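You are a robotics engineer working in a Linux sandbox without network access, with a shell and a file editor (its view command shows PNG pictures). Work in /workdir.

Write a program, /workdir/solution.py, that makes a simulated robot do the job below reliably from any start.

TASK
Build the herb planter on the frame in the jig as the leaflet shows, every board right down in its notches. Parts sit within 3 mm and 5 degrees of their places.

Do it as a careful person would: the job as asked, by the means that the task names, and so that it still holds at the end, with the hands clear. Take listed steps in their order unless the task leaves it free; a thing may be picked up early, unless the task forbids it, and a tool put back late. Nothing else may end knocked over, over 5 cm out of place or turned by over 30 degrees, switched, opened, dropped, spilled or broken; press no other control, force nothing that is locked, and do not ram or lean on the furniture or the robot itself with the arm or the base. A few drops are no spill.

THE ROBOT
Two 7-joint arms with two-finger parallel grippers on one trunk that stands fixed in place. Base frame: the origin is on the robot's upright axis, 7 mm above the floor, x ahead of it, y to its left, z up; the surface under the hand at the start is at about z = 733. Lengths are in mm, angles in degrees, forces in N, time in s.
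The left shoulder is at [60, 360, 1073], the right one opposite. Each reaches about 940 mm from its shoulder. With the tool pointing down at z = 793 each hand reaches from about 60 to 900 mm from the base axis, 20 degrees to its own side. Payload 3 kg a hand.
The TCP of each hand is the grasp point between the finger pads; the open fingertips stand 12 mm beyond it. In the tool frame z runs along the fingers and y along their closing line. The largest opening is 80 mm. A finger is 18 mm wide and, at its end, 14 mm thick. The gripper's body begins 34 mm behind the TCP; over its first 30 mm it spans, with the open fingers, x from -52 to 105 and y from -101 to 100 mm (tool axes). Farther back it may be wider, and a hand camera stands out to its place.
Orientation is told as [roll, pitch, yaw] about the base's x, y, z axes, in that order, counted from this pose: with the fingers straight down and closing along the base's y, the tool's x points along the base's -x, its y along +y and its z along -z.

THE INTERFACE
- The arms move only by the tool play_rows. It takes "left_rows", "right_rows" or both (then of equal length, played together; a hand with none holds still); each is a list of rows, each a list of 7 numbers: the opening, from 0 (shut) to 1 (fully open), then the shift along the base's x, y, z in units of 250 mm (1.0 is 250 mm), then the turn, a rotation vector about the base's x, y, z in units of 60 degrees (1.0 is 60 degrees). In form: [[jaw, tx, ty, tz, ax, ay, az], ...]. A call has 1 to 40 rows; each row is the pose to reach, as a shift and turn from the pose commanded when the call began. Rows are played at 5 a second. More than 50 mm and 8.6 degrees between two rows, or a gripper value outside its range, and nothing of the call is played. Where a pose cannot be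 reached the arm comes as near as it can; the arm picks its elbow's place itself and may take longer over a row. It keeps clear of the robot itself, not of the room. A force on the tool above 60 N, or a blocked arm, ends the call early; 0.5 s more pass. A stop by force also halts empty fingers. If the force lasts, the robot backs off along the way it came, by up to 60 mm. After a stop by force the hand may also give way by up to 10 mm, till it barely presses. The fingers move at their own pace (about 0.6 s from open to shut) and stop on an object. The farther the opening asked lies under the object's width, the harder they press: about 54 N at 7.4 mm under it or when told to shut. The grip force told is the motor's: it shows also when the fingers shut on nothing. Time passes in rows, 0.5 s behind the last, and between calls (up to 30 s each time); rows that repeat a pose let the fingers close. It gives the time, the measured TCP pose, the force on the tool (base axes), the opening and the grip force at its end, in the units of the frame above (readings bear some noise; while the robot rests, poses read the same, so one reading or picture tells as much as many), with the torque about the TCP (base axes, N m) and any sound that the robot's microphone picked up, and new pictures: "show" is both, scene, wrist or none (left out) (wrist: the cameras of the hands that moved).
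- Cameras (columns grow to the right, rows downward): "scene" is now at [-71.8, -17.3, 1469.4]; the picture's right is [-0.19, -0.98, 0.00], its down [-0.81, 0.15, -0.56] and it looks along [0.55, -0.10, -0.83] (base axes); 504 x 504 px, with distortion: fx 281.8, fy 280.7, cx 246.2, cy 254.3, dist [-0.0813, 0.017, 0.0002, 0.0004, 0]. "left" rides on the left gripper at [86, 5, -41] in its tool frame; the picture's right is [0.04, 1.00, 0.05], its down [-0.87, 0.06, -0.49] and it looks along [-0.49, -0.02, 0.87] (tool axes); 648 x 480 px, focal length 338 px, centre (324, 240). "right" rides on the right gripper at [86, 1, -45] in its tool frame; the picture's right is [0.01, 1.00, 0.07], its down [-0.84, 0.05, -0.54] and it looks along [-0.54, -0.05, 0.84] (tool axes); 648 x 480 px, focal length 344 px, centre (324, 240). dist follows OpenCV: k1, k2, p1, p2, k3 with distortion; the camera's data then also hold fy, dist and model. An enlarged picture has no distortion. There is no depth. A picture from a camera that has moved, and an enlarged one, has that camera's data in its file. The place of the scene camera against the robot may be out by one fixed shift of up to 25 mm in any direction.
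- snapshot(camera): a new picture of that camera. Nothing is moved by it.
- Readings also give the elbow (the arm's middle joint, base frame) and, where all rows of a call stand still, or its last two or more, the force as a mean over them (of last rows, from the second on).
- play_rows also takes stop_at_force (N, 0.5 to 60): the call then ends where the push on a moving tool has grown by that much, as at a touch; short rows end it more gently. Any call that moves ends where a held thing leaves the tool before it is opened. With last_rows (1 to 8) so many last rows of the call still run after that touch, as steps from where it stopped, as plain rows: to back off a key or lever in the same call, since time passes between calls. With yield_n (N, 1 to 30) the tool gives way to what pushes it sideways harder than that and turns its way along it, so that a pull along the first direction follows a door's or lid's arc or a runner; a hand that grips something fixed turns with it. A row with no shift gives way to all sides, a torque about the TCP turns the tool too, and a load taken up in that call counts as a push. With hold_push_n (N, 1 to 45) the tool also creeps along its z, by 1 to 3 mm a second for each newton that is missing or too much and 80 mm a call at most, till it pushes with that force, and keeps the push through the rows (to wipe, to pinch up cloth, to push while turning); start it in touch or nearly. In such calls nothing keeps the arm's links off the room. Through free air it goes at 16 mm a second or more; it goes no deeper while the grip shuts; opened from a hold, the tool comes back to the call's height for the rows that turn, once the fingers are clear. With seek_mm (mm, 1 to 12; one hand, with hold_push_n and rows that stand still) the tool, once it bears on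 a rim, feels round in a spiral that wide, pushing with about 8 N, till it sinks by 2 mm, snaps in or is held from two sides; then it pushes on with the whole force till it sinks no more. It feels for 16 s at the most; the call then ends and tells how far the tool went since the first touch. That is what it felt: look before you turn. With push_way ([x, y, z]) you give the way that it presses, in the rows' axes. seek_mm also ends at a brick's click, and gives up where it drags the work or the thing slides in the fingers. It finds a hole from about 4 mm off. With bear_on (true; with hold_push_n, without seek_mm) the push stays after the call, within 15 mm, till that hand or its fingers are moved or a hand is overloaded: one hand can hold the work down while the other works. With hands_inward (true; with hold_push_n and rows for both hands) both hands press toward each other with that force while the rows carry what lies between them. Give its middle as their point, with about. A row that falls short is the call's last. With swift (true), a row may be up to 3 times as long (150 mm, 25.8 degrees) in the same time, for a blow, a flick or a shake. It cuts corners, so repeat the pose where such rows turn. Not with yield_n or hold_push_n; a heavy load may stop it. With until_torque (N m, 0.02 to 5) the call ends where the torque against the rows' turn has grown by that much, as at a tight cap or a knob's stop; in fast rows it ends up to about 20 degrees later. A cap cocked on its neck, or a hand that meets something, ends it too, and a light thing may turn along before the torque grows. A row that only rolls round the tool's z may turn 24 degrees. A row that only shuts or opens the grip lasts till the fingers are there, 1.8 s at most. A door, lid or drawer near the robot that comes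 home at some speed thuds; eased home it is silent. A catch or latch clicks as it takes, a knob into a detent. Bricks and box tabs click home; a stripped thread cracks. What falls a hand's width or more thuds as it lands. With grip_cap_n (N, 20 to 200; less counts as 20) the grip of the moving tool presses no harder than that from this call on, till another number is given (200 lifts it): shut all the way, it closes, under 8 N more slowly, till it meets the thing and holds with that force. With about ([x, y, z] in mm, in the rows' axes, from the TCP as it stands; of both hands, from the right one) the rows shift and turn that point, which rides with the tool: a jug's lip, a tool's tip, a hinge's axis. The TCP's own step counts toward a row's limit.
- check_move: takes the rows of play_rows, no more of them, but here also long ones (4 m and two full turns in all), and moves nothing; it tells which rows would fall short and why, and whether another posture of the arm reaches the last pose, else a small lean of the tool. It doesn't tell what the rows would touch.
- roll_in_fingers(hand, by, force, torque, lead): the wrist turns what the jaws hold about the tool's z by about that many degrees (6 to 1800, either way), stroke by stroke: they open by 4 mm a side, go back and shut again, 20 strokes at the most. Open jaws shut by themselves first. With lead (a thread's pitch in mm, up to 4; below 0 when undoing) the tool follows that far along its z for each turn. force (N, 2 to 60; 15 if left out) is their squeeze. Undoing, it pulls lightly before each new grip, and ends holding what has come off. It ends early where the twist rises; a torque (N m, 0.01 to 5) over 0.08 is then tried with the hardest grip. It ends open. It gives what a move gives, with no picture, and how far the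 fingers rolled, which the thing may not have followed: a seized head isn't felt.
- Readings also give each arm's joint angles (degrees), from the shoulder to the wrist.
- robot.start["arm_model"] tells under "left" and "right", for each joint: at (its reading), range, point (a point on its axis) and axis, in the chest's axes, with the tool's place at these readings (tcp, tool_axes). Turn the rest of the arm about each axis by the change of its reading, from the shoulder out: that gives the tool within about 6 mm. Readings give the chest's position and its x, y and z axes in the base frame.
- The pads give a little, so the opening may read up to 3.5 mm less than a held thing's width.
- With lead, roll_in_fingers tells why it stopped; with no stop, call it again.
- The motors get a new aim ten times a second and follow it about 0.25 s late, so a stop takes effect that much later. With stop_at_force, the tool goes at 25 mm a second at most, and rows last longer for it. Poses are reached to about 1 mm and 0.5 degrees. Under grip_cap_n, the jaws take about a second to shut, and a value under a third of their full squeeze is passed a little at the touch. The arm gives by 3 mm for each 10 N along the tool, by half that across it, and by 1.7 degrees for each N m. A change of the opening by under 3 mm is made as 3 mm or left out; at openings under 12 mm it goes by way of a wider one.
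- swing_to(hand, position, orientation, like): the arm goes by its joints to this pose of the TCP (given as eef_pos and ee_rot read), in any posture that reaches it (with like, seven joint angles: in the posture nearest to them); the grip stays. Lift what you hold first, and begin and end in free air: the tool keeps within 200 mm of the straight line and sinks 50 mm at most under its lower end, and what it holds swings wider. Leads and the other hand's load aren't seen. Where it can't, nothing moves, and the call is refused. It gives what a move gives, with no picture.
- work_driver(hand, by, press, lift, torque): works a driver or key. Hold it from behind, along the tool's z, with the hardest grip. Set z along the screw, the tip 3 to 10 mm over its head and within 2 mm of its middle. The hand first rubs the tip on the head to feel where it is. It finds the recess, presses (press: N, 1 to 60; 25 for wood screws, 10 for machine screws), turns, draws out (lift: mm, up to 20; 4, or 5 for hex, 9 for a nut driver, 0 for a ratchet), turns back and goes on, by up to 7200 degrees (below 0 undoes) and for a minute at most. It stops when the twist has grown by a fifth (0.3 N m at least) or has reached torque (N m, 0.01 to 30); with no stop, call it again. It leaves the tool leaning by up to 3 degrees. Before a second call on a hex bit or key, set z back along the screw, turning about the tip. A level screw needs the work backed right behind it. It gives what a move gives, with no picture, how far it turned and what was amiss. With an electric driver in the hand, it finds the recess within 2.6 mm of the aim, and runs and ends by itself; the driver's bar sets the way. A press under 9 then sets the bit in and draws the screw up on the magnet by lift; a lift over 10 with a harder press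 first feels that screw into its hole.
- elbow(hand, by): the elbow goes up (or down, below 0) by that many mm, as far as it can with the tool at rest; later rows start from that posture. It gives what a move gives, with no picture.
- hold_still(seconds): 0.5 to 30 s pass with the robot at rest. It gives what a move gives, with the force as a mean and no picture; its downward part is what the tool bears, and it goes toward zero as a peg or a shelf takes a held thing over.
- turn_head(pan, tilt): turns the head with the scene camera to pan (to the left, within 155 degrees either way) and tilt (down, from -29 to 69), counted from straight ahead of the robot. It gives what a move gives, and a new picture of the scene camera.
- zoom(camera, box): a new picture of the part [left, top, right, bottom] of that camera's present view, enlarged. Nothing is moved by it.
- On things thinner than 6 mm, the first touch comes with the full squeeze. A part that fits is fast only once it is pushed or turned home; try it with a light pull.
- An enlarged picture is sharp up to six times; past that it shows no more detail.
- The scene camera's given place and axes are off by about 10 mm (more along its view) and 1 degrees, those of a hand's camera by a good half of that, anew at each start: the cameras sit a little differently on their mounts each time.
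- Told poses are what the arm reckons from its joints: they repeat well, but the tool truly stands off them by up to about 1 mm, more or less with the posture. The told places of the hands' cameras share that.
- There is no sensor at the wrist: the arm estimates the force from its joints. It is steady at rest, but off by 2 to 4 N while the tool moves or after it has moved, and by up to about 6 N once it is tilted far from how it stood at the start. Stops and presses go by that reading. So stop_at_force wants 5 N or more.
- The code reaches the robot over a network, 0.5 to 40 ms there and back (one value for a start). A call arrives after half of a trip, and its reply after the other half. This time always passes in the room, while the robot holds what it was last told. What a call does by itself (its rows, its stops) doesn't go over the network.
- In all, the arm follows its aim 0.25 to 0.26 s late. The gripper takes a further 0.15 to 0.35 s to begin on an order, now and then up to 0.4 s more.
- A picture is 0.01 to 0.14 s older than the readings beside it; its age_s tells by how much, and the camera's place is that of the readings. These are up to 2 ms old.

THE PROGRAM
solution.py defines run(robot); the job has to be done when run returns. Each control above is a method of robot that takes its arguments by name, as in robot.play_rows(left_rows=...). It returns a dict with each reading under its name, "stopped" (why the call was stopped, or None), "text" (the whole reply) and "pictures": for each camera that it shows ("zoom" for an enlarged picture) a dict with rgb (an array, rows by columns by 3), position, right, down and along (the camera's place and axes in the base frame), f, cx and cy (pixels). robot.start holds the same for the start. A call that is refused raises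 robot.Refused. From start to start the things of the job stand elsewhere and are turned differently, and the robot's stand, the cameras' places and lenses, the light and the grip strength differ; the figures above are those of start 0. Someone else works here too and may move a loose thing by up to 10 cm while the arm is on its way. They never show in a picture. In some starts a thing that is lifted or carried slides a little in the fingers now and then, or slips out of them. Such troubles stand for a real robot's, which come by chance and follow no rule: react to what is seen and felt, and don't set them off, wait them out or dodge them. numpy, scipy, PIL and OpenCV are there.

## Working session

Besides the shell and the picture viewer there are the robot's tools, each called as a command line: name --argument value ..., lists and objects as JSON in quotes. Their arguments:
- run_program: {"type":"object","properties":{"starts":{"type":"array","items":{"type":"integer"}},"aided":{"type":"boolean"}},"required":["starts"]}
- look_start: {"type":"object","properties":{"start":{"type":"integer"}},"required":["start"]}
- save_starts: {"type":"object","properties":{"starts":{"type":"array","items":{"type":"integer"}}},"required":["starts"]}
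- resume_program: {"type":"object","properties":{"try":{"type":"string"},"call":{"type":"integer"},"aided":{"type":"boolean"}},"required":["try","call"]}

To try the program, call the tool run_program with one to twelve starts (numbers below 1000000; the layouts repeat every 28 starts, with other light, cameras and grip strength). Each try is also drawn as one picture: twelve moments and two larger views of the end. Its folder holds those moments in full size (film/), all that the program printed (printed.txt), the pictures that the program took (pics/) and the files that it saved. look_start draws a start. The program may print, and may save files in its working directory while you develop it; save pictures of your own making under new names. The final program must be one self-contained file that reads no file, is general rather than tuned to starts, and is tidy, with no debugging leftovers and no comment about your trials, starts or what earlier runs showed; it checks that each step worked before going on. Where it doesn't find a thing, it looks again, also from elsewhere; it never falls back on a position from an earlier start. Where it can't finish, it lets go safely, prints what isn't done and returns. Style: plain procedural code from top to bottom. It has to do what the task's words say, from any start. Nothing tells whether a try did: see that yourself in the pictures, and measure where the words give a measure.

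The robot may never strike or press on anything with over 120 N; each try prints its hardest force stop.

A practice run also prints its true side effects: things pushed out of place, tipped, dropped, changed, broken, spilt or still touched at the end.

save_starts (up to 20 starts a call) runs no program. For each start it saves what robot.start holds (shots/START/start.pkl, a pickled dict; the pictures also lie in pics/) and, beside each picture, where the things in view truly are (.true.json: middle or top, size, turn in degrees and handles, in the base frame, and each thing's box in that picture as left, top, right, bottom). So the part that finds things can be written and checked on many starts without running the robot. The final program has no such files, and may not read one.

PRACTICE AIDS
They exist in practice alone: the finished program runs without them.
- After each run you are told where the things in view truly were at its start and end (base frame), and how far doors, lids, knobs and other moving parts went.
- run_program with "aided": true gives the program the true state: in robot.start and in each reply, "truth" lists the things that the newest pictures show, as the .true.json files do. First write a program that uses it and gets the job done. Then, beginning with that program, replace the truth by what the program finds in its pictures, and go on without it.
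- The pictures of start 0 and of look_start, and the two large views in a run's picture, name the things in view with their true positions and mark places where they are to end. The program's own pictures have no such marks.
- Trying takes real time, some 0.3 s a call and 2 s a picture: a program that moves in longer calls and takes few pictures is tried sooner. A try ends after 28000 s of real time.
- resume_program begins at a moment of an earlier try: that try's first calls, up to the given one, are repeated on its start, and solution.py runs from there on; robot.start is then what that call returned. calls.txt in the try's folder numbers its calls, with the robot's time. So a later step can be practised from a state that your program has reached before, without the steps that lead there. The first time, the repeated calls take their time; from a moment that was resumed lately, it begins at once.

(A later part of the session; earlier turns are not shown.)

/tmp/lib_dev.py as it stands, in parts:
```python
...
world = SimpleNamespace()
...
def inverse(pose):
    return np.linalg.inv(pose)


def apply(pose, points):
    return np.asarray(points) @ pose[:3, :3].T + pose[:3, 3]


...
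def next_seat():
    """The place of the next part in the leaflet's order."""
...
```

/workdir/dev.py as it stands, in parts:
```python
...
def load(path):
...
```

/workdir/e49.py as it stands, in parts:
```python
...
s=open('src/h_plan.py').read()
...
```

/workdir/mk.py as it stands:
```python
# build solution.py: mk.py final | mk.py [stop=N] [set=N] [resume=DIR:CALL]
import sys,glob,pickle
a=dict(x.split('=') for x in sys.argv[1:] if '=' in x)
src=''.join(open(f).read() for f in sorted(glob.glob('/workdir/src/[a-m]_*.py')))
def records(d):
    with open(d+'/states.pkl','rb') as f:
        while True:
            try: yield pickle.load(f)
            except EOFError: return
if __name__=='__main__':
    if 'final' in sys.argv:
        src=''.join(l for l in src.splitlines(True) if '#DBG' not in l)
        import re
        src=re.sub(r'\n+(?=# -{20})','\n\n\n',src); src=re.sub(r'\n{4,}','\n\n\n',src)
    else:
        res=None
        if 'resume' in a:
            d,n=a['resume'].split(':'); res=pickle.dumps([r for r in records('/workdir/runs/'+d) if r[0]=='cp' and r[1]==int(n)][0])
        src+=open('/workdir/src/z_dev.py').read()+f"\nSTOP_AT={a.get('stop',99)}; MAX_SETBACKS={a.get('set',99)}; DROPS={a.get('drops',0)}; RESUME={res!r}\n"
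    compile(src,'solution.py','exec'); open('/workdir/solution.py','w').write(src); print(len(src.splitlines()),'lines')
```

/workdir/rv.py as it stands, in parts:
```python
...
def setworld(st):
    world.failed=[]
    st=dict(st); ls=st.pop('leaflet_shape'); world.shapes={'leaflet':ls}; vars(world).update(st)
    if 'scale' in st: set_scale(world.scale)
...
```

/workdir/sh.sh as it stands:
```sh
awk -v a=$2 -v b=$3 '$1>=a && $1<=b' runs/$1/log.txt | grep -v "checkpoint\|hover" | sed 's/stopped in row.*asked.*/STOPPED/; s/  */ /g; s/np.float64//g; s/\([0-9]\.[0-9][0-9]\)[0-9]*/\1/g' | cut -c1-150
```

```bash
cd /workdir && bash sh.sh 026_start157 545 582 | cut -c1-120; grep -E "SEATED|planter" runs/026_start146/log.txt | sed 's/  */ /g' | awk 'NR%4==1||NR%4==0' | paste - - | cut -c1-170; python - <<'EOF'
import mk
r=[r for r in mk.records('/workdir/runs/023_start30') if r[0]=='view'][-1]
for t in r[4][:2]+r[4][-3:]: print(t)
print([t['name'] for t in r[4]])
EOF
```

```text
 548 823.8 confirm cap [ 0.26 0.16 0. -0. -0. 0.11] 0.7 False
 550 827.5 feel [-0.08 -0.07 -0.32 0.09 -0.01 0.01] [-0.2, 0.0, 1.2] None
 551 828.8 grip 27.2 28.16 63.0 [-0.3, -0.2, 1.5]
 555 834.7 in hand [ 0.15 -0. 1.35 0.05 -0.48 -0.01] 0.55 0.56
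 557 835.8 in hand [-0.12 0.01 0.21 0.02 -0.18 0.01] 0.54 0.54
 557 835.8 planter [ 0.99 0.35 2.79 0.11 0.29 -0.26] 0.59
 558 837.0 above [-0.21 0.33 0.03 -0.13 0.18 0.04]
 559 839.2 feel [ 1.19 0.03 15.43 0.35 -0.05 0.01] [-0.6, 2.4, 1.1] STOPPED
 562 841.2 in hand [ 0.12 0.01 -0.12 0.05 0.1 -0. ] 0.54 0.54
 564 842.3 in hand [-0.13 -0.03 0. 0.03 0.03 -0.03] 0.53 0.53
 564 842.3 planter [ 0.61 0.13 2.32 0.09 0.28 -0.1 ] 0.58
 565 843.5 above [-0.06 0.34 -0.08 -0.25 0.06 0.31]
 566 845.5 feel [ 1.24 0.64 15.72 0.22 -0.26 -0.08] [-1.4, 1.7, 1.9] STOPPED
 569 847.5 in hand [ 0.13 0.03 0.01 0.05 -0.04 0.03] 0.55 0.55
 571 848.6 in hand [-0.11 0. 0.14 0.02 -0.14 0. ] 0.52 0.51
 571 848.6 planter [0.18 0.41 1.68 0.06 0.25 0.03] 0.56
 572 849.8 above [ 0.39 -0.03 0.44 0.15 -0.03 -0.15]
 573 851.8 feel [ 0.79 0.67 16.54 0.34 -0.14 0.29] [-0.5, 2.3, 1.4] STOPPED
 576 854.0 in hand [ 0.07 -0.05 -0.26 0.05 0.29 -0.07] 0.53 0.53
 578 855.1 in hand [-0.06 0.01 0.1 0.02 -0.16 0.03] 0.53 0.53
 578 855.1 planter [-0.27 0.39 1.58 0.01 0.11 0.15] 0.58
 579 856.3 above [ 0. -0.47 0.5 -0.03 0.01 0.2 ]
 580 858.1 feel [ 1.2 0.13 16.6 0.36 -0.02 0.2 ] [-1.8, 0.3, 2.4] STOPPED
 581 859.0 SETBACK the part does not go down
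 87 151.0 planter [-0.47 -0.53 0.35 0.04 -0.06 -0.08] 0.69	 94 158.6 SEATED slat 0 [-0.64 0.05 -0.02] [-0.16 0.07 -0.1 ] 0.81
 104 171.9 planter [ 0.13 -0.14 0.25 -0.03 0.04 -0.05] 0.68	 111 179.5 SEATED slat 1 [ 0.52 -0. 0.23] [ 0.25 0.22 -0.04] 0.82
 121 193.7 planter [ 0.52 -0.12 0.42 -0.05 0.11 0.01] 0.72	 128 201.3 SEATED slat 2 [0.31 0.49 0.13] [0.49 0.02 0.37] 0.82
 138 215.5 planter [ 0.18 0.66 0.66 -0.03 0.03 -0.07] 0.83	 145 224.3 SEATED long 3 [-0.18 0.2 0.18] [0.03 0.22 0.2 ] 0.8
 156 241.4 planter [ 0.14 0.52 0.42 -0.04 -0.05 0.08] 0.81	 163 250.3 SEATED long 4 [-0.36 0.65 -0.22] [0.15 0.02 0.02] 0.85
 174 264.6 planter [ 0.17 -0.01 0.23 -0.01 0.02 0.09] 0.85	 181 272.9 SEATED short 5 [ 0.65 -0.15 -0.03] [0.16 0.03 0.1 ] 0.73
 194 293.5 planter [ 0.31 0.34 0.09 0.02 -0.11 0.09] 0.8	 201 301.7 SEATED short 6 [ 0.51 -0.26 -0.25] [-0.21 0.06 -0.01] 0.71
 214 324.5 planter [ 0.48 0.33 1.27 0.07 0.06 -0.18] 0.77	 221 332.7 SEATED long 7 [ 0.12 0.36 -0.36] [-0.3 0.04 -0.06] 0.8
 234 352.1 planter [0.16 0.71 0.21 0.02 0.02 0.05] 0.78	 241 360.5 SEATED long 8 [0.63 0.01 0.36] [-0.41 -0.03 0.03] 0.74
 253 378.9 planter [ 0.31 -0.11 0.57 -0.01 0.29 0.06] 0.74	 260 387.2 SEATED short 9 [ 0.67 -0.12 -0.29] [ 0.53 -0.28 -0.07] 0.77
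 281 417.2 planter [0.61 0.21 0.44 0.13 0.14 0.13] 0.72	 288 425.6 SEATED short 10 [-0.09 -0.25 0.17] [0.17 0.04 0.17] 0.71
 301 445.4 planter [ 0.08 0.25 0.45 0.05 0.06 -0.01] 0.76	 308 453.7 SEATED long 11 [-0.05 -0. -0.13] [0.05 0.1 0.3 ] 0.75
 344 509.8 planter [ 0.04 0.19 0.32 -0.05 0.01 0.1 ] 0.77	 351 518.0 SEATED long 12 [-0.32 0.12 -0.06] [-0.07 0.2 0.42] 0.79
 365 540.3 planter [ 0.33 0.54 0.54 -0.04 -0.16 -0.04] 0.79	 372 548.6 SEATED short 13 [ 0.45 -0.31 -0.47] [-0.38 0.36 0.13] 0.8
 399 593.5 planter [ 0.84 0.59 -0.11 -0.07 0.03 -0.17] 0.68	 406 601.9 SEATED short 14 [ 0.31 -0.1 -0.21] [-0.25 -0.12 0.18] 0.72
 434 649.9 planter [-0.14 0.22 0.83 0.19 -0.2 -0.13] 0.7	 441 658.1 SEATED strip 15 [-0.56 0.28 0.03] [-0.05 0.17 0.07] 0.74
 453 675.3 planter [-0.53 0.12 0.07 0.1 -0.22 -0.02] 0.75	 460 683.5 SEATED strip 16 [-0.91 0.01 0.34] [-0.61 0.31 0.17] 0.78
 487 728.5 planter [-0.98 0.26 0.13 0.08 -0.28 -0.03] 0.69	 494 736.6 SEATED cap 17 [-0.71 0.07 1.23] [-0.36 0.16 0.22] 0.72
 508 755.5 planter [-1.75 0.75 -0. -0.14 -0.45 -0.22] 0.68	 515 763.6 SEATED cap 18 [-0.42 0.62 1.45] [-0.6 0.36 -0.03] 0.63
{'name': 'floor slat', 'centre': [693.0, -224.0, 765.0], 'size': [89.0, 39.0, 15.0], 'yaw': 177.0, 'tilt': 0, 'foot_top_z': [757.0, 772.0]}
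{'name': 'floor slat', 'centre': [696.0, -166.0, 765.0], 'size': [89.0, 39.0, 15.0], 'yaw': -3.0, 'tilt': 0, 'foot_top_z': [757.0, 772.0]}
{'name': 'short notched board', 'centre': [689.0, -316.0, 861.0], 'size': [154.0, 14.0, 38.0], 'yaw': 177.0, 'tilt': 0, 'foot_top_z': [842.0, 880.0]}
{'name': 'short notched board', 'centre': [699.0, -133.0, 861.0], 'size': [154.0, 14.0, 38.0], 'yaw': -3.0, 'tilt': 180, 'foot_top_z': [842.0, 880.0]}
{'name': 'dowelled strip', 'centre': [640.0, -222.0, 878.0], 'size': [232.0, 14.0, 33.0], 'yaw': -93.0, 'tilt': 0, 'foot_top_z': [861.0, 894.0]}
['floor slat', 'floor slat', 'floor slat', 'long notched board', 'long notched board', 'short notched board', 'short notched board', 'long notched board', 'long notched board', 'short notched board', 'short notched board', 'long notched board', 'long notched board', 'short notched board', 'short notched board', 'dowelled strip']
```

```bash
cd /workdir && cat > t43.py <<'EOF'
# true offsets of built parts (aided runs) in the surveyed frame's axes
from rv import *
np.set_printoptions(precision=1,suppress=True,linewidth=200)
KIND={'floor slat':'slat','long notched board':'long','short notched board':'short','dowelled strip':'strip','dark cap rail':'cap'}
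def offsets(run):
    V=[r for r in mk.records('/workdir/runs/'+run) if r[0]=='view']; setworld(V[-1][2])
    if len(world.built)<18: return
    out=[]; seats=[]
    for k in range(19):
        world.built=list(seats); seats.append(next_seat()); s=seats[-1]; got=[np.nan]*3
        for r in V[::-1]:
            c=[apply(inverse(world.frame.pose),t['centre'])-apply(inverse(world.frame.pose),s.pose[:3,3])-(0,0,7.6*(s.kind=='strip')) for t in r[4] or [] if KIND.get(t['name'])==s.kind]
            c=[x for x in c if np.linalg.norm(x)<8]
            if c: got=c[0]; break
        out.append(got)
    return np.array(out)
if __name__=='__main__':
    A=[]
    for d in sys.argv[1:]:
        try: o=offsets(d[5:])
        except Exception as e: continue
        if o is None: continue
        m=(o[3::2]+o[4::2])/2; A.append(m)
        print(d[5:],'x',m[:,0],'y',m[[0,3,6,7],1],'max %.1f'%np.nanmax(np.linalg.norm(o[:,:2]-m[0,:2],axis=1)),np.nanargmax(np.linalg.norm(o[:,:2]-m[0,:2],axis=1)))
    A=np.array(A); print(np.nanmean(A,0).T,np.nanstd(A,0).T,np.nanstd(A-A[:,:1],0).T,sep='\n')
EOF
python t43.py runs/02[123]_*; python - <<'EOF'
import json,glob
f=sorted(glob.glob('/workdir/shots/0/pics/*scene*.true.json'))
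if f:
    j=json.load(open(f[0])); print([t['name'] for t in (j if isinstance(j,list) else j.get('things'))])
EOF
```

```text
021_start28 x [ 0.5  1.   1.   1.   0.5 -0.   nan  nan] y [0.8 0.9 nan nan] max 1.6 14
021_start37 x [1.  1.1 1.1 1.1 0.6 0.1 nan nan] y [0.6 1.6 nan nan] max 1.6 14
021_start39 x [-0.4 -0.5 -0.5 -0.5 -0.6 -0.1  nan  nan] y [-0.4  0.1  nan  nan] max 1.2 14
021_start43 x [-0.4  0.1  0.6  0.1 -0.4 -0.9  nan  nan] y [1.3 0.8 nan nan] max 1.3 16
021_start46 x [-0.5 -1.1 -1.  -1.  -1.  -1.   nan  nan] y [0.9 1.  nan nan] max 1.5 0
021_start66 x [ 0.1 -0.4 -0.4 -0.4  0.1  0.6  nan  nan] y [-0.4 -0.3  nan  nan] max 1.1 0
021_start72 x [ 0.5  0.5 -0.  -0.5 -0.6 -0.6  nan  nan] y [1.2 1.6 nan nan] max 1.3 12
022_start38 x [-0.6 -0.1 -0.6 -0.7 -0.1 -0.1  nan  nan] y [0.8 0.3 nan nan] max 1.1 10
022_start42 x [-0.8 -0.8 -0.8 -1.3 -0.8 -0.8  nan  nan] y [-0.1 -0.1  nan  nan] max 1.1 16
022_start44 x [0.9 0.9 0.9 0.9 0.9 0.8 nan nan] y [0.9 0.9 nan nan] max 1.1 15
022_start45 x [0.5 0.5 0.4 0.4 0.5 0.4 nan nan] y [0.1 0.6 nan nan] max 1.2 2
022_start47 x [-0.   0.9  1.   0.   0.5  0.   nan  nan] y [0.7 0.7 nan nan] max 1.6 1
022_start57 x [0.5 0.5 0.5 0.5 0.5 0.5 nan nan] y [0.2 0.2 nan nan] max 1.4 0
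022_start61 x [-0.4  0.1  0.1  0.2  0.2  0.1  nan  nan] y [1.  0.5 nan nan] max 1.1 10
022_start67 x [ 0.  -0.1  0.3  0.4  0.9  0.4  nan  nan] y [0.4 0.9 nan nan] max 1.6 8
022_start71 x [0.9 0.4 0.9 1.4 0.9 0.4 nan nan] y [0.  0.5 nan nan] max 1.7 13
022_start74 x [-0.5 -1.  -1.  -1.  -1.  -1.   nan  nan] y [0.6 0.6 nan nan] max 1.5 16
022_start97 x [-0.9 -0.9 -0.9 -0.9 -0.4 -0.9  nan  nan] y [0.9 0.9 nan nan] max 1.2 14
023_start30 x [-0.  -0.1 -0.  -0.1 -0.1 -0.1  nan  nan] y [0.8 1.3 nan nan] max 1.5 14
023_start31 x [0.8 1.3 1.3 1.3 0.3 0.3 nan nan] y [0.6 1.1 nan nan] max 1.2 9
023_start32 x [0.4 0.9 0.8 0.4 0.3 0.7 nan nan] y [0.2 0.2 nan nan] max 1.3 14
023_start34 x [-1.7 -1.7 -1.7 -1.1 -1.2 -1.1  nan  nan] y [1.3 0.9 nan nan] max 1.2 13
023_start35 x [ 1.1 -0.  -0.   0.1 -0.5  0.1  nan  nan] y [0.4 0.1 nan nan] max 2.5 1
023_start36 x [ 0.2 -0.3  0.2  0.7  0.7  0.2  nan  nan] y [0.6 0.6 nan nan] max 1.1 11
023_start40 x [ 0.3  0.2 -0.3 -0.3 -0.9 -1.4  nan  nan] y [-0.1  0.3  nan  nan] max 2.0 14
023_start56 x [0.3 0.7 1.3 1.2 1.2 1.2 nan nan] y [0.2 0.8 nan nan] max 1.7 13
023_start65 x [-0.4  0.6  0.6  0.1  0.1 -0.4  nan  nan] y [0.8 1.3 nan nan] max 1.3 5
023_start68 x [ 0.1 -0.4 -0.4 -0.5 -0.4 -0.4  nan  nan] y [0.6 1.  nan nan] max 1.1 0
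023_start73 x [-1.1 -1.1 -1.1 -1.1 -1.6 -1.6  nan  nan] y [0.7 0.2 nan nan] max 2.1 2
023_start95 x [-0.3 -0.4 -0.3 -0.2 -0.3 -0.3  nan  nan] y [ 0.3 -0.2  nan  nan] max 1.1 1
[[-0.   0.   0.1  0.  -0.1 -0.2  nan  nan]
 [ 0.5  0.7  0.7  0.6  0.7  0.8  nan  nan]
 [ 0.1  0.1  0.1  0.1  0.1  0.   nan  nan]]
[[0.7 0.7 0.8 0.8 0.7 0.7 nan nan]
 [0.5 0.4 0.4 0.5 0.5 0.5 nan nan]
 [0.5 0.6 0.5 0.6 0.5 0.5 nan nan]]
[[0.  0.5 0.5 0.5 0.6 0.6 nan nan]
 [0.  0.3 0.3 0.4 0.4 0.5 nan nan]
 [0.  0.4 0.4 0.5 0.4 0.5 nan nan]]
['floor slat', 'floor slat', 'floor slat', 'long notched board', 'long notched board', 'short notched board', 'short notched board', 'long notched board', 'long notched board', 'short notched board', 'short notched board', 'long notched board', 'long notched board', 'short notched board', 'short notched board', 'dowelled strip']/workdir/t43.py:25: RuntimeWarning: Mean of empty slice
  A=np.array(A); print(np.nanmean(A,0).T,np.nanstd(A,0).T,np.nanstd(A-A[:,:1],0).T,sep='\n')
numpy/lib/_nanfunctions_impl.py:2015: RuntimeWarning: Degrees of freedom <= 0 for slice.
  var = nanvar(a, axis=axis, dtype=dtype, out=out, ddof=ddof,
```

```bash
cd /workdir && wc -l src/*.py && cat src/i_act.py
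```

```text
   85 src/a_base.py
  139 src/b_arms.py
  225 src/c_shapes.py
  150 src/d_camera.py
  154 src/e_fit.py
  213 src/f_find.py
  167 src/g_survey.py
  192 src/h_plan.py
  234 src/i_act.py
  109 src/j_job.py
   38 src/t_survey.py
   97 src/z_dev.py
 1803 total


# ---------------------------------------------------------------- handling

def held_part(hand):
    return thing(world.held[hand].kind, tool_pose(hand) @ world.held[hand].pose)


def still_holds(hand):
    if world.held[hand]:
        set_jaw(hand, 0)
    if opening(hand) < 5:
        world.held[hand] = None
    return bool(world.held[hand])


def go(hand, *goals, **options):
    """A move through free air that has to arrive, with what the hand holds."""
    if not move(hand, *goals, **options):
        raise Setback(world.reply["stopped"] or f"the {hand} hand did not reach")
    if world.held[hand] and opening(hand) < 5:
        raise Setback("the part has slipped out")


def feel(hand, goal, force=9.0, step=5.0):
    """A slow move, slowest at its end, that stops at a touch; gives how far short of the goal the tool is."""
    way = difference(goal, world.aim[hand])[0]
    way /= np.linalg.norm(way)
    near = shift(*-9 * way) @ goal
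    play(hand, waypoints(hand, world.aim[hand], [near], step) + waypoints(hand, near, [goal], 2.0), stop_at_force=force)
    note('feel',np.concatenate(difference(tool_pose(hand),goal)),world.reply[hand+'_wrist_force'],world.reply['stopped']) #DBG
    return difference(goal, tool_pose(hand))[0] @ way


def rise(hand, by, step=12.0):
    go(hand, shift(z=by) @ world.aim[hand], step=step, settle=0)


def route(hand, goal):
    """Up, across above all that is on the bench and clear of the leaflet, and down to the goal."""
    top = corners(solid(world.frame, *world.built, *world.loose))[..., 2].max() + 35
    load = np.concatenate([hand_boxes(80), solid(*filter(None, [world.held[hand]]))])
    legs = []
    for pose in (world.aim[hand], goal):
        above = shift(z=max(top - corners(placed(load, pose))[..., 2].min(), 0)) @ pose
        behind = max((inverse(world.jig.pose) @ pose)[1, 3] - 70, 0)
        legs.append([above, shift(*-behind * world.jig.pose[:3, 1]) @ above])
    return *legs[0], *legs[1][::-1], goal


def travel(hand, goal):
    if not hand_is_clear(goal, world.jaw[hand], obstacles(*world.loose), -1):
        raise Setback("there is no room for the hand")
    if not world.held[OTHER[hand]]:
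        park(OTHER[hand])
    way, spin = difference(goal, world.aim[hand])
    if np.linalg.norm(way[:2]) < 12 and np.linalg.norm(spin) < 5:
        return go(hand, goal, step=20.0)
    if not can_follow(hand, *route(hand, goal)):
        note('DETOUR',world.reply[hand + "_joint angles"],goal[:3,3],[np.abs([posture(hand,p) for p in waypoints(hand,world.aim[hand],route(hand,goal))]).__getattribute__(f)(axis=0) for f in ('min','max')]) #DBG
        park(hand)
    return go(hand, *route(hand, goal))


def confirm(hand, part, spans=(4,)):
    """Looks at the part again from close by, since it may have been moved."""
    view = snap(hand)
    was=part.pose #DBG
    for span in spans:
        fit_on_bench(part, [view], scenery(*without(part, world.loose)), span)
    fresh, world.just_surveyed = world.just_surveyed, False
    note('confirm',part.kind,np.concatenate(difference(part.pose,was)),part.score,surprising(view,part)) #DBG
    if part.score < 0.42 or (not fresh and surprising(view, part)):
        raise Setback("things are not where they were")


def grip(hand, width):
    """Shuts the fingers; tells whether they hold something of this width."""
    set_jaw(hand, 0)
    note('grip',opening(hand),width,world.reply[hand+'_gripper_force'],world.reply[hand+'_wrist_force']) #DBG
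    return -4.5 < opening(hand) - width < 3.5


def let_go(hand, extra):
    set_jaw(hand, opening(hand) + extra)
    part, world.held[hand] = held_part(hand), None
    return part


def pick(plan):
    hand, part = plan.hand, plan.part
    note('PICK',hand,part.kind,up_axis(part),part.pose[:3,3],'grip',plan.grip[:3,3],'jaw',plan.jaw,'cost',plan.cost,plan.serves) #DBG
    world.jaw[hand] = plan.jaw
    world.failed.append(part.pose @ inverse(plan.grip))     # until it is known to have worked
    travel(hand, backed_off(part, 70) @ part.pose @ inverse(plan.grip))
    confirm(hand, part)
    tool = part.pose @ inverse(plan.grip)
    go(hand, backed_off(part, 35) @ tool)
    if feel(hand, tool) > 2.5 or not grip(hand, plan.grasp.width):
        set_jaw(hand, plan.jaw)
        move(hand, backed_off(part, 70) @ tool, step=12.0)
        raise Setback("the part could not be gripped")
    world.held[hand] = thing(part.kind, plan.grip)
    world.loose = without(part, world.loose)
    rise(hand, 45)
    world.failed.pop()


def measure_grip(hand):
    """Finds how the part lies in the fingers now, since it may have slid; gives the view."""
    view, held = snap(hand), world.held[hand]
    free = np.array([1, 0, 1, 0, 1, 0] if abs(held.pose[1, 1]) > 0.7 else [1, 1, 0, 0, 0, 1])
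    kept, slid = (thing(held.kind, view.tool @ held.pose) for _ in range(2))
    for span in (10, 4):
        search(slid, [view], solid(), span * free * [0.3, 1, 1, 1, 1, 1])
    for guess in (kept, slid):
        fit(guess, [view], solid(), 0.5 + 2 * free, reaches=(12, 8, 5, 4))
    note('in hand',np.concatenate(difference(inverse(view.tool@held.pose)@(slid if slid.score > kept.score + 0.06 else kept).pose,np.eye(4))),kept.score,slid.score) #DBG
    held.pose = inverse(view.tool) @ (slid if slid.score > kept.score + 0.06 else kept).pose
    return view


def set_down(hand, next_hand):
    """Sets the held part down on open bench, trying another spot if something is in the way."""
    for _ in range(3):
        measure_grip(hand)
        if (tool := free_spot(hand, next_hand)) is None:
            break
        note('SET DOWN',tool[:3,3]) #DBG
        travel(hand, shift(z=55) @ tool)
        if feel(hand, shift(z=-2) @ tool) < 9:
            world.loose.append(laid_flat(let_go(hand, 16)))
            return rise(hand, 45, step=20.0)
        world.bare[np.linalg.norm(GRID - tool[:2, 3], axis=2) < 60] = 0
        rise(hand, 45)
    raise GiveUp("there is no free room on the bench")


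def hand_over(giver):
    """Passes a part that lay on its side to the other hand, which takes it by its upper edge."""
    taker, kind = OTHER[giver], world.held[giver].kind
    tool, station, grasp = way_to_hand_over(giver, kind, world.held[giver].pose)
    note('HAND OVER',tool[:3,3],(station@grasp.tool)[:3,3],grasp.cost) #DBG
    travel(giver, tool)
    first, second, third, *rest = world.reply[giver + "_joint angles"]
    if abs(third) > 45:     # the upper arm has wound up against the shoulder
        swing(giver, tool, [first + third, second * float(np.cos(np.radians(third))), 0, *rest])
    world.jaw[taker] = grasp.width + 16
    go(taker, station @ shift(z=70) @ grasp.tool)
    views = [measure_grip(giver), snap(taker)]
    part = thing(kind, turned_like(held_part(giver), station))
    fit(part, views[1:], placed(hand_boxes(opening(giver)), tool_pose(giver)), [2, 2, 2, 1, 1, 1], reaches=(10, 6, 4, 3))
    note('seen by taker',np.concatenate(difference(inverse(station)@part.pose,np.eye(4))),part.score) #DBG
    go(taker, part.pose @ shift(z=28) @ grasp.tool)
    if feel(taker, part.pose @ grasp.tool) > 3 or not grip(taker, grasp.width):
        set_jaw(taker, grasp.width + 16)
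        go(taker, part.pose @ shift(z=70) @ grasp.tool)
        raise Setback("the part could not be handed over")
    world.held[taker] = thing(kind, inverse(grasp.tool))
    let_go(giver, 12)
    go(giver, world.aim[giver] @ shift(z=-90), step=20.0)
    park(giver)
    return taker


def slide(part, hand, tool, pull):
    """Presses lightly on the part with the shut fingers and draws it over the bench."""
    note('SLIDE',hand,part.kind,tool[:3,3],tool[:3,2],pull[:3,3]) #DBG
    world.jaw[hand] = 0.0
    world.failed.append(tool)
    against_part = inverse(part.pose) @ tool
    travel(hand, shift(z=60) @ tool)
    confirm(hand, part)
    tool = part.pose @ against_part
    go(hand, shift(z=15) @ tool)
    feel(hand, shift(z=-5) @ tool, force=25.0, step=2.5)
    tool = at_height(tool, tool_pose(hand)[2, 3] - 7)
    play(hand, [tool] + waypoints(hand, tool, [pull @ tool], step=5.0), stop_at_force=25.0)
    note('slid',np.concatenate(difference(tool_pose(hand),pull@tool)),world.reply[hand+'_wrist_force'],world.reply['stopped']) #DBG
    part.pose = shift(*difference(tool_pose(hand), tool)[0][:2]) @ part.pose
    rise(hand, 60)
    world.failed.pop()
    confirm(hand, part, spans=(20, 10, 4))


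def planter_offset(view, seat, blockers):
    """The shift from where the planter is known to be to where this view shows it."""
    world.shapes["planter"] = joined([world.frame, *world.built], seat.pose)
    seen = fit(thing("planter", seat.pose), [view], np.concatenate([solid(world.jig), blockers]),
               [1, 1, 1, 0.1, 0.1, 0.3], reaches=(7, 5, 3, 3))
    note('planter',np.concatenate(difference(inverse(seat.pose)@seen.pose,np.eye(4))),seen.score) #DBG
    if seen.score < 0.2:
        raise Setback("the planter is not seen in its place")
    return seen.pose @ inverse(seat.pose)


def put_in(hand, seat):
    """Lowers the held part into the seat and lets go; tells whether it went down."""
    planter = solid(world.frame, *world.built)
    sink = corners(planter[gaps(planter, solid(seat)) < 5])[..., 2].max() - corners(solid(seat))[..., 2].min()
    if not (way := way_into_seat(hand, world.held[hand].pose, seat)):
        return False
    for dx, dy in ((0, 0), (0, 0), (2, 0.7), (-2, -0.7)):
        for height in (sink + 45, sink + 12):
            if not can_seat(hand, tool := way[0] @ inverse(world.held[hand].pose), seat):
                return False
            travel(hand, shift(z=height) @ tool)
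            view = measure_grip(hand)
        place = planter_offset(view, seat, solid(held_part(hand))) @ way[0]
        tool = place @ shift(dx, dy) @ inverse(world.held[hand].pose)
        note('hover',np.concatenate(difference(tool_pose(hand),world.aim[hand]))) #DBG
        go(hand, shift(z=sink + 4) @ tool, step=5.0)
        note('above',np.concatenate(difference(tool_pose(hand),shift(z=sink + 4) @ tool))) #DBG
        if feel(hand, shift(z=-3) @ tool, force=14.0, step=3.0) < 3 + min(4, sink / 2):
            let_go(hand, 7)
            rise(hand, 60)
            return True
        rise(hand, sink)
    raise Setback("the part does not go down")


def check_seated(hand, seat):
    """Makes sure, from above and from the side, that the part just put in is down in its place."""
    views = [snap(hand)]
    aside = 85 * seat.pose[:3, 1] * np.sign(seat.pose[:3, 1] @ (shoulder(hand) - seat.pose[:3, 3]))
    move(hand, shift(*aside) @ world.aim[hand])
    views.append(snap(hand))
    for view in views:
        back = inverse(planter_offset(view, seat, solid(seat)))
        view.told, view.tool = back @ view.told, back @ view.tool
    seen = fit(thing(seat.kind, seat.pose), views, scenery(), [2, 2, 2, 1, 2, 2], reaches=(7, 5, 3, 3))
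    note('SEATED',seat.kind,len(world.built),*difference(inverse(seat.pose) @ seen.pose, np.eye(4)),seen.score) #DBG
    if not count_as_built(seen):
        raise Setback("the part is not down in its place")
```

```bash
cd /workdir && cat src/j_job.py && cat src/g_survey.py
```

```text
# ---------------------------------------------------------------- the job

def bring(plan, seat=None):
    """Takes the part, turns it up if need be, and puts it into the seat, or else down where it is easier to take."""
    pick(plan)
    hand = plan.hand
    if plan.serves and not right_way_up(plan.part):
        hand = hand_over(hand)
    if seat and plan.serves and abs(inverse(world.held[hand].pose)[0, 3]) < 55 and put_in(hand, seat):
        check_seated(hand, seat)
    elif not seat or free_spot(hand, seat.hand) is not None:
        set_down(hand, seat.hand if seat else hand)
    else:
        set_down(hand, hand)
        free_up(min(world.loose, key=lambda part: np.hypot(part.pose[0, 3] - 420, part.pose[1, 3])))


def free_up(part):
    """Brings out a part that is hard to get at, or else takes away something that is in its way."""
    nearest = [part] + sorted(without(part, world.loose), key=lambda other: gaps(solid(other), solid(part), 200).min())[:4]
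    safer = [(item, 2 * AWKWARD) for item in nearest if gaps(solid(item), solid(part)).min() < 25]
    for item, limit in safer + [(item, np.inf) for item in nearest]:
        plan = plan_pick(item)
        cost = plan.grasp.cost if plan else np.inf
        if cost > AWKWARD + 2 and lies_flat(item) and (stroke := plan_slide(item, min(cost - 2, limit))):
            return slide(item, *stroke)
        if cost < limit:
            return bring(plan)
        if gaps(solid(part), solid(*world.built), 150).min() < 150 and not any(open_grasps(part, [])):
            note('FALLEN: dismantle',len(world.built)) #DBG
            return world.loose.append(world.built.pop())
    raise Setback(f"a {NAMES[part.kind]} cannot be reached")


def advance(seat):
    """Does the next thing that filling the seat takes."""
    if fallen := [part for part in world.loose if not lies_flat(part)]:
        return free_up(max(fallen, key=lambda part: part.pose[2, 3]))
    parts = of_kind(seat.kind, world.loose)
    if not parts:
        raise Setback(f"no {NAMES[seat.kind]} was found")
    seat.cost, seat.hand = min((seating_cost(hand, seat), hand) for hand in HANDS)
    plans = filter(None, (plan_pick(part, seat) for part in parts))
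    plan = min(plans, key=lambda plan: plan.cost + apart(plan.part.pose, world.jig.pose)[0] / 25, default=None)
    shut_in = [part for part in without(plan and plan.part, world.loose) if not any(open_grasps(part, [seat], AWKWARD))]
    if plan and not shut_in:
        return bring(plan, seat)
    return free_up(min(shut_in or parts, key=lambda part: part.pose[0, 3]))


def clear_hands():
    """Sets down what is still held, and parks both hands."""
    for hand in sorted(HANDS, key=lambda hand: bool(world.held[hand])):
        if still_holds(hand):
            set_down(hand, hand)
        park(hand)


def build():
    """Fills the seats in their order; after a setback it clears the hands and looks over the bench again."""
    most, steps, setbacks, unsure = 0, 0, 0, bool(missing_kinds())
    while len(world.built) < sum(KIT.values()):
        if len(world.built) > most:
            most, steps, setbacks, world.failed = len(world.built), 0, 0, []
        try:
            if unsure:
                clear_hands()
                survey_again(setbacks)
                unsure = False
            else:
                checkpoint() #DBG
                advance(next_seat())
                steps += 1
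        except (Setback, world.robot.Refused) as setback:
            print("Looking again:", setback)
            note('SETBACK',setback) #DBG
            setbacks, unsure = setbacks + 1, True
        if setbacks > 6 or steps > 16 + 3 * most:
            raise GiveUp(f"a {NAMES[next_seat().kind]} could not be fitted")


def finish():
    """Lowers anything still held till it rests, lets go, and takes both hands clear."""
    for hand in sorted(HANDS, key=lambda hand: bool(world.held[hand])):
        with contextlib.suppress(world.robot.Refused):
            if still_holds(hand):
                feel(hand, at_height(world.aim[hand], world.bench))
                let_go(hand, 16)
            park(hand)


def run(robot):
    world.robot, world.reply = robot, robot.start
    world.aim = {hand: tool_pose(hand) for hand in HANDS}
    world.jaw = {hand: 80.0 for hand in HANDS}
    world.held = {hand: None for hand in HANDS}
    world.bracket = {hand: inverse(tool_pose(hand)) @ told_camera(robot.start["pictures"][hand]) for hand in HANDS}
    world.mount, world.mount_doubt = {hand: np.eye(4) for hand in HANDS}, 9.0
    world.grey = {hand: 0.0 for hand in HANDS}
    world.shapes, world.built, world.failed, world.just_surveyed = {}, [], [], False
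    try:
        first_survey()
        build()
        print("The planter is built.")
    except (GiveUp, robot.Refused) as reason:
        print(f"Not done: {reason}; {sum(KIT.values()) - len(world.built)} parts are not fitted.")
    finish()


# ---------------------------------------------------------------- surveying the bench

def park(hand):
    """Takes the hand up and back to its own side, out of the other one's way, and sorts out the arm's posture."""
    home = shift(450 if world.held[hand] else 330, 400 * SIDE[hand], 1070) @ turn(z=-60 * SIDE[hand]) @ DOWN
    above = at_height(world.aim[hand], max(world.aim[hand][2, 3], 1020))
    if apart(home, world.aim[hand])[0] > 10:
        move(hand, *[above, home] if can_follow(hand, above, home) else [above])
        if np.abs(np.subtract(world.reply[hand + "_joint angles"], PARKED_JOINTS)).max() > 50:
            swing(hand, home, PARKED_JOINTS)


def look_from(hand, x, y, turned):
    """A view with the camera high over (x, y), or as near to that as the arm reaches."""
    goal = shift(x, y, 1110) @ turned @ DOWN @ shift(*-world.bracket[hand][:3, 3])
    while posture(hand, goal)[0] > 690:
        goal = shift(*0.015 * (shoulder(hand) - goal[:3, 3])[:2]) @ goal
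    move(hand, goal)
    return snap(hand)


def sweep(stations):
    """Views of the bench at these y: out along its near half, back along its far half."""
    views = []
    for hand in HANDS:
        park(hand)
    for hand, side in SIDE.items():
        ys = sorted((y for y in stations if y * side > 0), key=abs)
        near = [(470, y, turn(x=side * (10 if n % 2 else -10)) @ turn(y=25)) for n, y in enumerate(ys)]
        across = [(610, y, turn(z=-90 * side)) for y in ys]
        far = [(820, y, turn(z=-side * min(180, 218 - abs(y) / 11)) @ turn(y=28)) for y in reversed(ys)]
        world.jaw[hand] = 62.0
        views += [look_from(hand, *place) for place in near + across[-1:] + far + across[:-1][:1]]
        park(hand)
    return views


def stations_near_jig(offset=0):
    return [y for y in range(offset - 910, 911, 140) if abs(y - world.jig.pose[1, 3]) < 600 and abs(y) < 800]


def missing_kinds():
    return [kind for kind, count in KIT.items() if len(of_kind(kind, world.built + world.loose)) < count]


def take_on(guesses, views, least):
    """Adds to the loose parts those guesses that are missing, have room, and show at least so clearly."""
    for guess in sorted(guesses, key=lambda guess: -guess.evidence):
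        if guess.kind in missing_kinds():
            fit(guess, best_views(views, guess.pose, 7), scenery(*world.loose), [3] * 6, reaches=(5, 3, 3))
            if lies_flat(guess):
                guess.pose = laid_flat(guess).pose
            if guess.score > least * world.clear_score and gaps(solid(guess), obstacles(*world.loose)).min() > -3.5:
                world.loose.append(guess)
                if not lies_flat(guess) or least<.7: note('FALLEN',guess.kind,guess.pose[:3,3],guess.pose[2,:3],guess.score,guess.evidence) #DBG


def find_missing(views):
    """Looks for the parts that are still missing, however they may lie."""
    count = -1
    while missing_kinds() and len(world.loose) > count:
        count, known = len(world.loose), world.fixed + world.built + world.loose
        lines = itertools.islice(stray_lines(views, known), 12)
        fallen = [part_along(line, kind, views, solid(*known)) for line in lines for kind in missing_kinds()]
        take_on(find_parts(views, known) + [guess for guess in fallen if guess.evidence > 40], views, 0.65)


def next_seat():
    """The place of the next part in the leaflet's order."""
    places = [("slat", x, 0, 28.6, 90) for x in (-60, 0, 60)]
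    for course in range(6):
        z = 28.7 + COURSE * course
        places += [("short", side * END_X, 0, z, 90) if course % 2 else ("long", 0, side * WALL_Y, z, 0) for side in (1, -1)]
    for kind, z in (("strip", 28.7 + 5.5 * COURSE), ("cap", 28.7 + 5.5 * COURSE + 17.5)):
        places += [(kind, 0, side * WALL_Y, z, 0) for side in (1, -1)]
    kind, *place, yaw = places[len(world.built)]
    pose = world.frame.pose @ shift(*np.multiply(place, world.scale)) @ turn(z=yaw)
    return thing(kind, at_height(world.built[-2].pose, pose[2, 3]) if kind == "cap" else pose)


def count_as_built(part):
    """Notes the part as built if it is seen down in the next seat; tells whether it is."""
    seat = next_seat()
    way, spin = difference(inverse(seat.pose) @ turned_like(part, seat.pose), np.eye(4))
    if part.kind != seat.kind or part.score < 0.35 or np.any(np.abs(way) > (2, 2, 2.8)) or np.abs(spin).max() > 3:
        return False
    world.built.append(thing(seat.kind, seat.pose @ shift(*way[:2]) @ turn(z=spin[2])))
    world.loose = without(part, world.loose)
    return True


def displaced(part, views):
    """Whether the views show that this built part is no longer in its place."""
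    others = solid(*world.fixed, *without(part, world.built), *world.loose)
    seen = fit(thing(part.kind, part.pose), best_views(views, part.pose, 8), others, [1] * 6, reaches=(5, 3, 3))
    note('built',part.kind,apart(seen.pose,part.pose),seen.score,seen.evidence) #DBG
    gone = seen.score < 0.35 and seen.evidence < -25
    return gone or (seen.evidence > 30 and np.any(np.greater(apart(seen.pose, part.pose), (2.3, 3.5))))


def take_stock(views, guesses):
    """Notes the loose parts, which of the built ones are still in place, and where the bench is bare."""
    world.loose = []
    take_on(guesses, views, 0.8)
    find_missing(views)
    sound = len(list(itertools.takewhile(lambda part: not displaced(part, views), world.built)))
    world.built, unsettled = world.built[:sound], world.built[sound:]
    if unsettled:
        take_on(unsettled, views, 0.6)
        find_missing(views)
    for part in sorted(world.loose, key=lambda part: part.pose[2, 3]):
        count_as_built(part)
    wood = wood_near_jig(views)
    for part in world.loose:
        erase(wood, part)
    world.bare = cv2.distanceTransform(cv2.medianBlur(np.uint8(wood < -0.3), 9), cv2.DIST_L2, 5) * CELL
    note('loose',[len(of_kind(k,world.loose)) for k in KIT],np.sort([p.score for p in world.loose])[:3],world.clear_score,len(world.built)) #DBG


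def first_survey():
    """Calibrates the cameras and finds the bench, the jig, the leaflet and the parts."""
    middle = range(-350, 351, 140)
    views = sweep(middle)
    for further in ([], [-490, -280, -140, 140, 280]):
        views += sweep(further)
        balance_colours(views)
        calibrate(views)
        if found := find_jig(views, wood_map(views)):
            break
    else:
        raise GiveUp("the jig was not found")
    world.jig, world.frame = found
    views += sweep(set(stations_near_jig()) - set(middle))
    world.fixed = found + (find_leaflet(views) or find_leaflet(sweep(stations_near_jig(50))))
    parts = find_parts(views, world.fixed)
    adjust(views, found + parts)
    if not parts:
        raise GiveUp("no parts were found")
    world.clear_score = np.median([ranked([part], views, scenery(*without(part, parts)))[0].score for part in parts])
    take_stock(views, parts)


def survey_again(attempt):
    """Looks over the bench again, from other places at each attempt."""
    views = sweep(stations_near_jig(50 * (attempt + 1) % 140))
    parts = find_parts(views, world.fixed + world.built)
    adjust(views, parts, [world.jig, world.frame, *world.built])
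    take_stock(views, parts)
    world.just_surveyed = True


def surprising(view, part):
    """Whether the view shows, around the part, wood where none is known or bare bench where a part should be."""
    rows, columns = np.mgrid[3:view.rgb.shape[0]:6, 3:view.rgb.shape[1]:6]
    eye = camera(view)[:3, 3]
    ways = rays(view, np.column_stack([columns.ravel(), rows.ravel()])) @ camera(view)[:3, :3].T
    points = eye + ways * (world.bench - eye[2]) / np.minimum(ways[:, 2:], -0.05)
    grown, shrunk = solid(*world.fixed, *world.built, *world.loose), solid(*world.loose)
    grown[:, 4] += 2.5
    shrunk[:, 4] -= 1.5
    wood = woodness(view)[rows, columns].ravel()
    wrong = (wood > 0.12) & ~hidden(eye, points, grown) | (wood < -0.03) & hidden(eye, points, shrunk)
    wrong &= np.all(np.abs(apply(inverse(world.jig.pose), points)[:, :2]) < (600, 380), axis=1)
    wrong &= np.all(np.abs(apply(inverse(level_pose(part)), points)[:, :2]) < (half(part)[0] + 40, 110), axis=1)
    return ndimage.binary_opening(wrong.reshape(rows.shape) & ~finger_mask(view)[rows, columns], np.ones((4, 4))).sum() > 40
```

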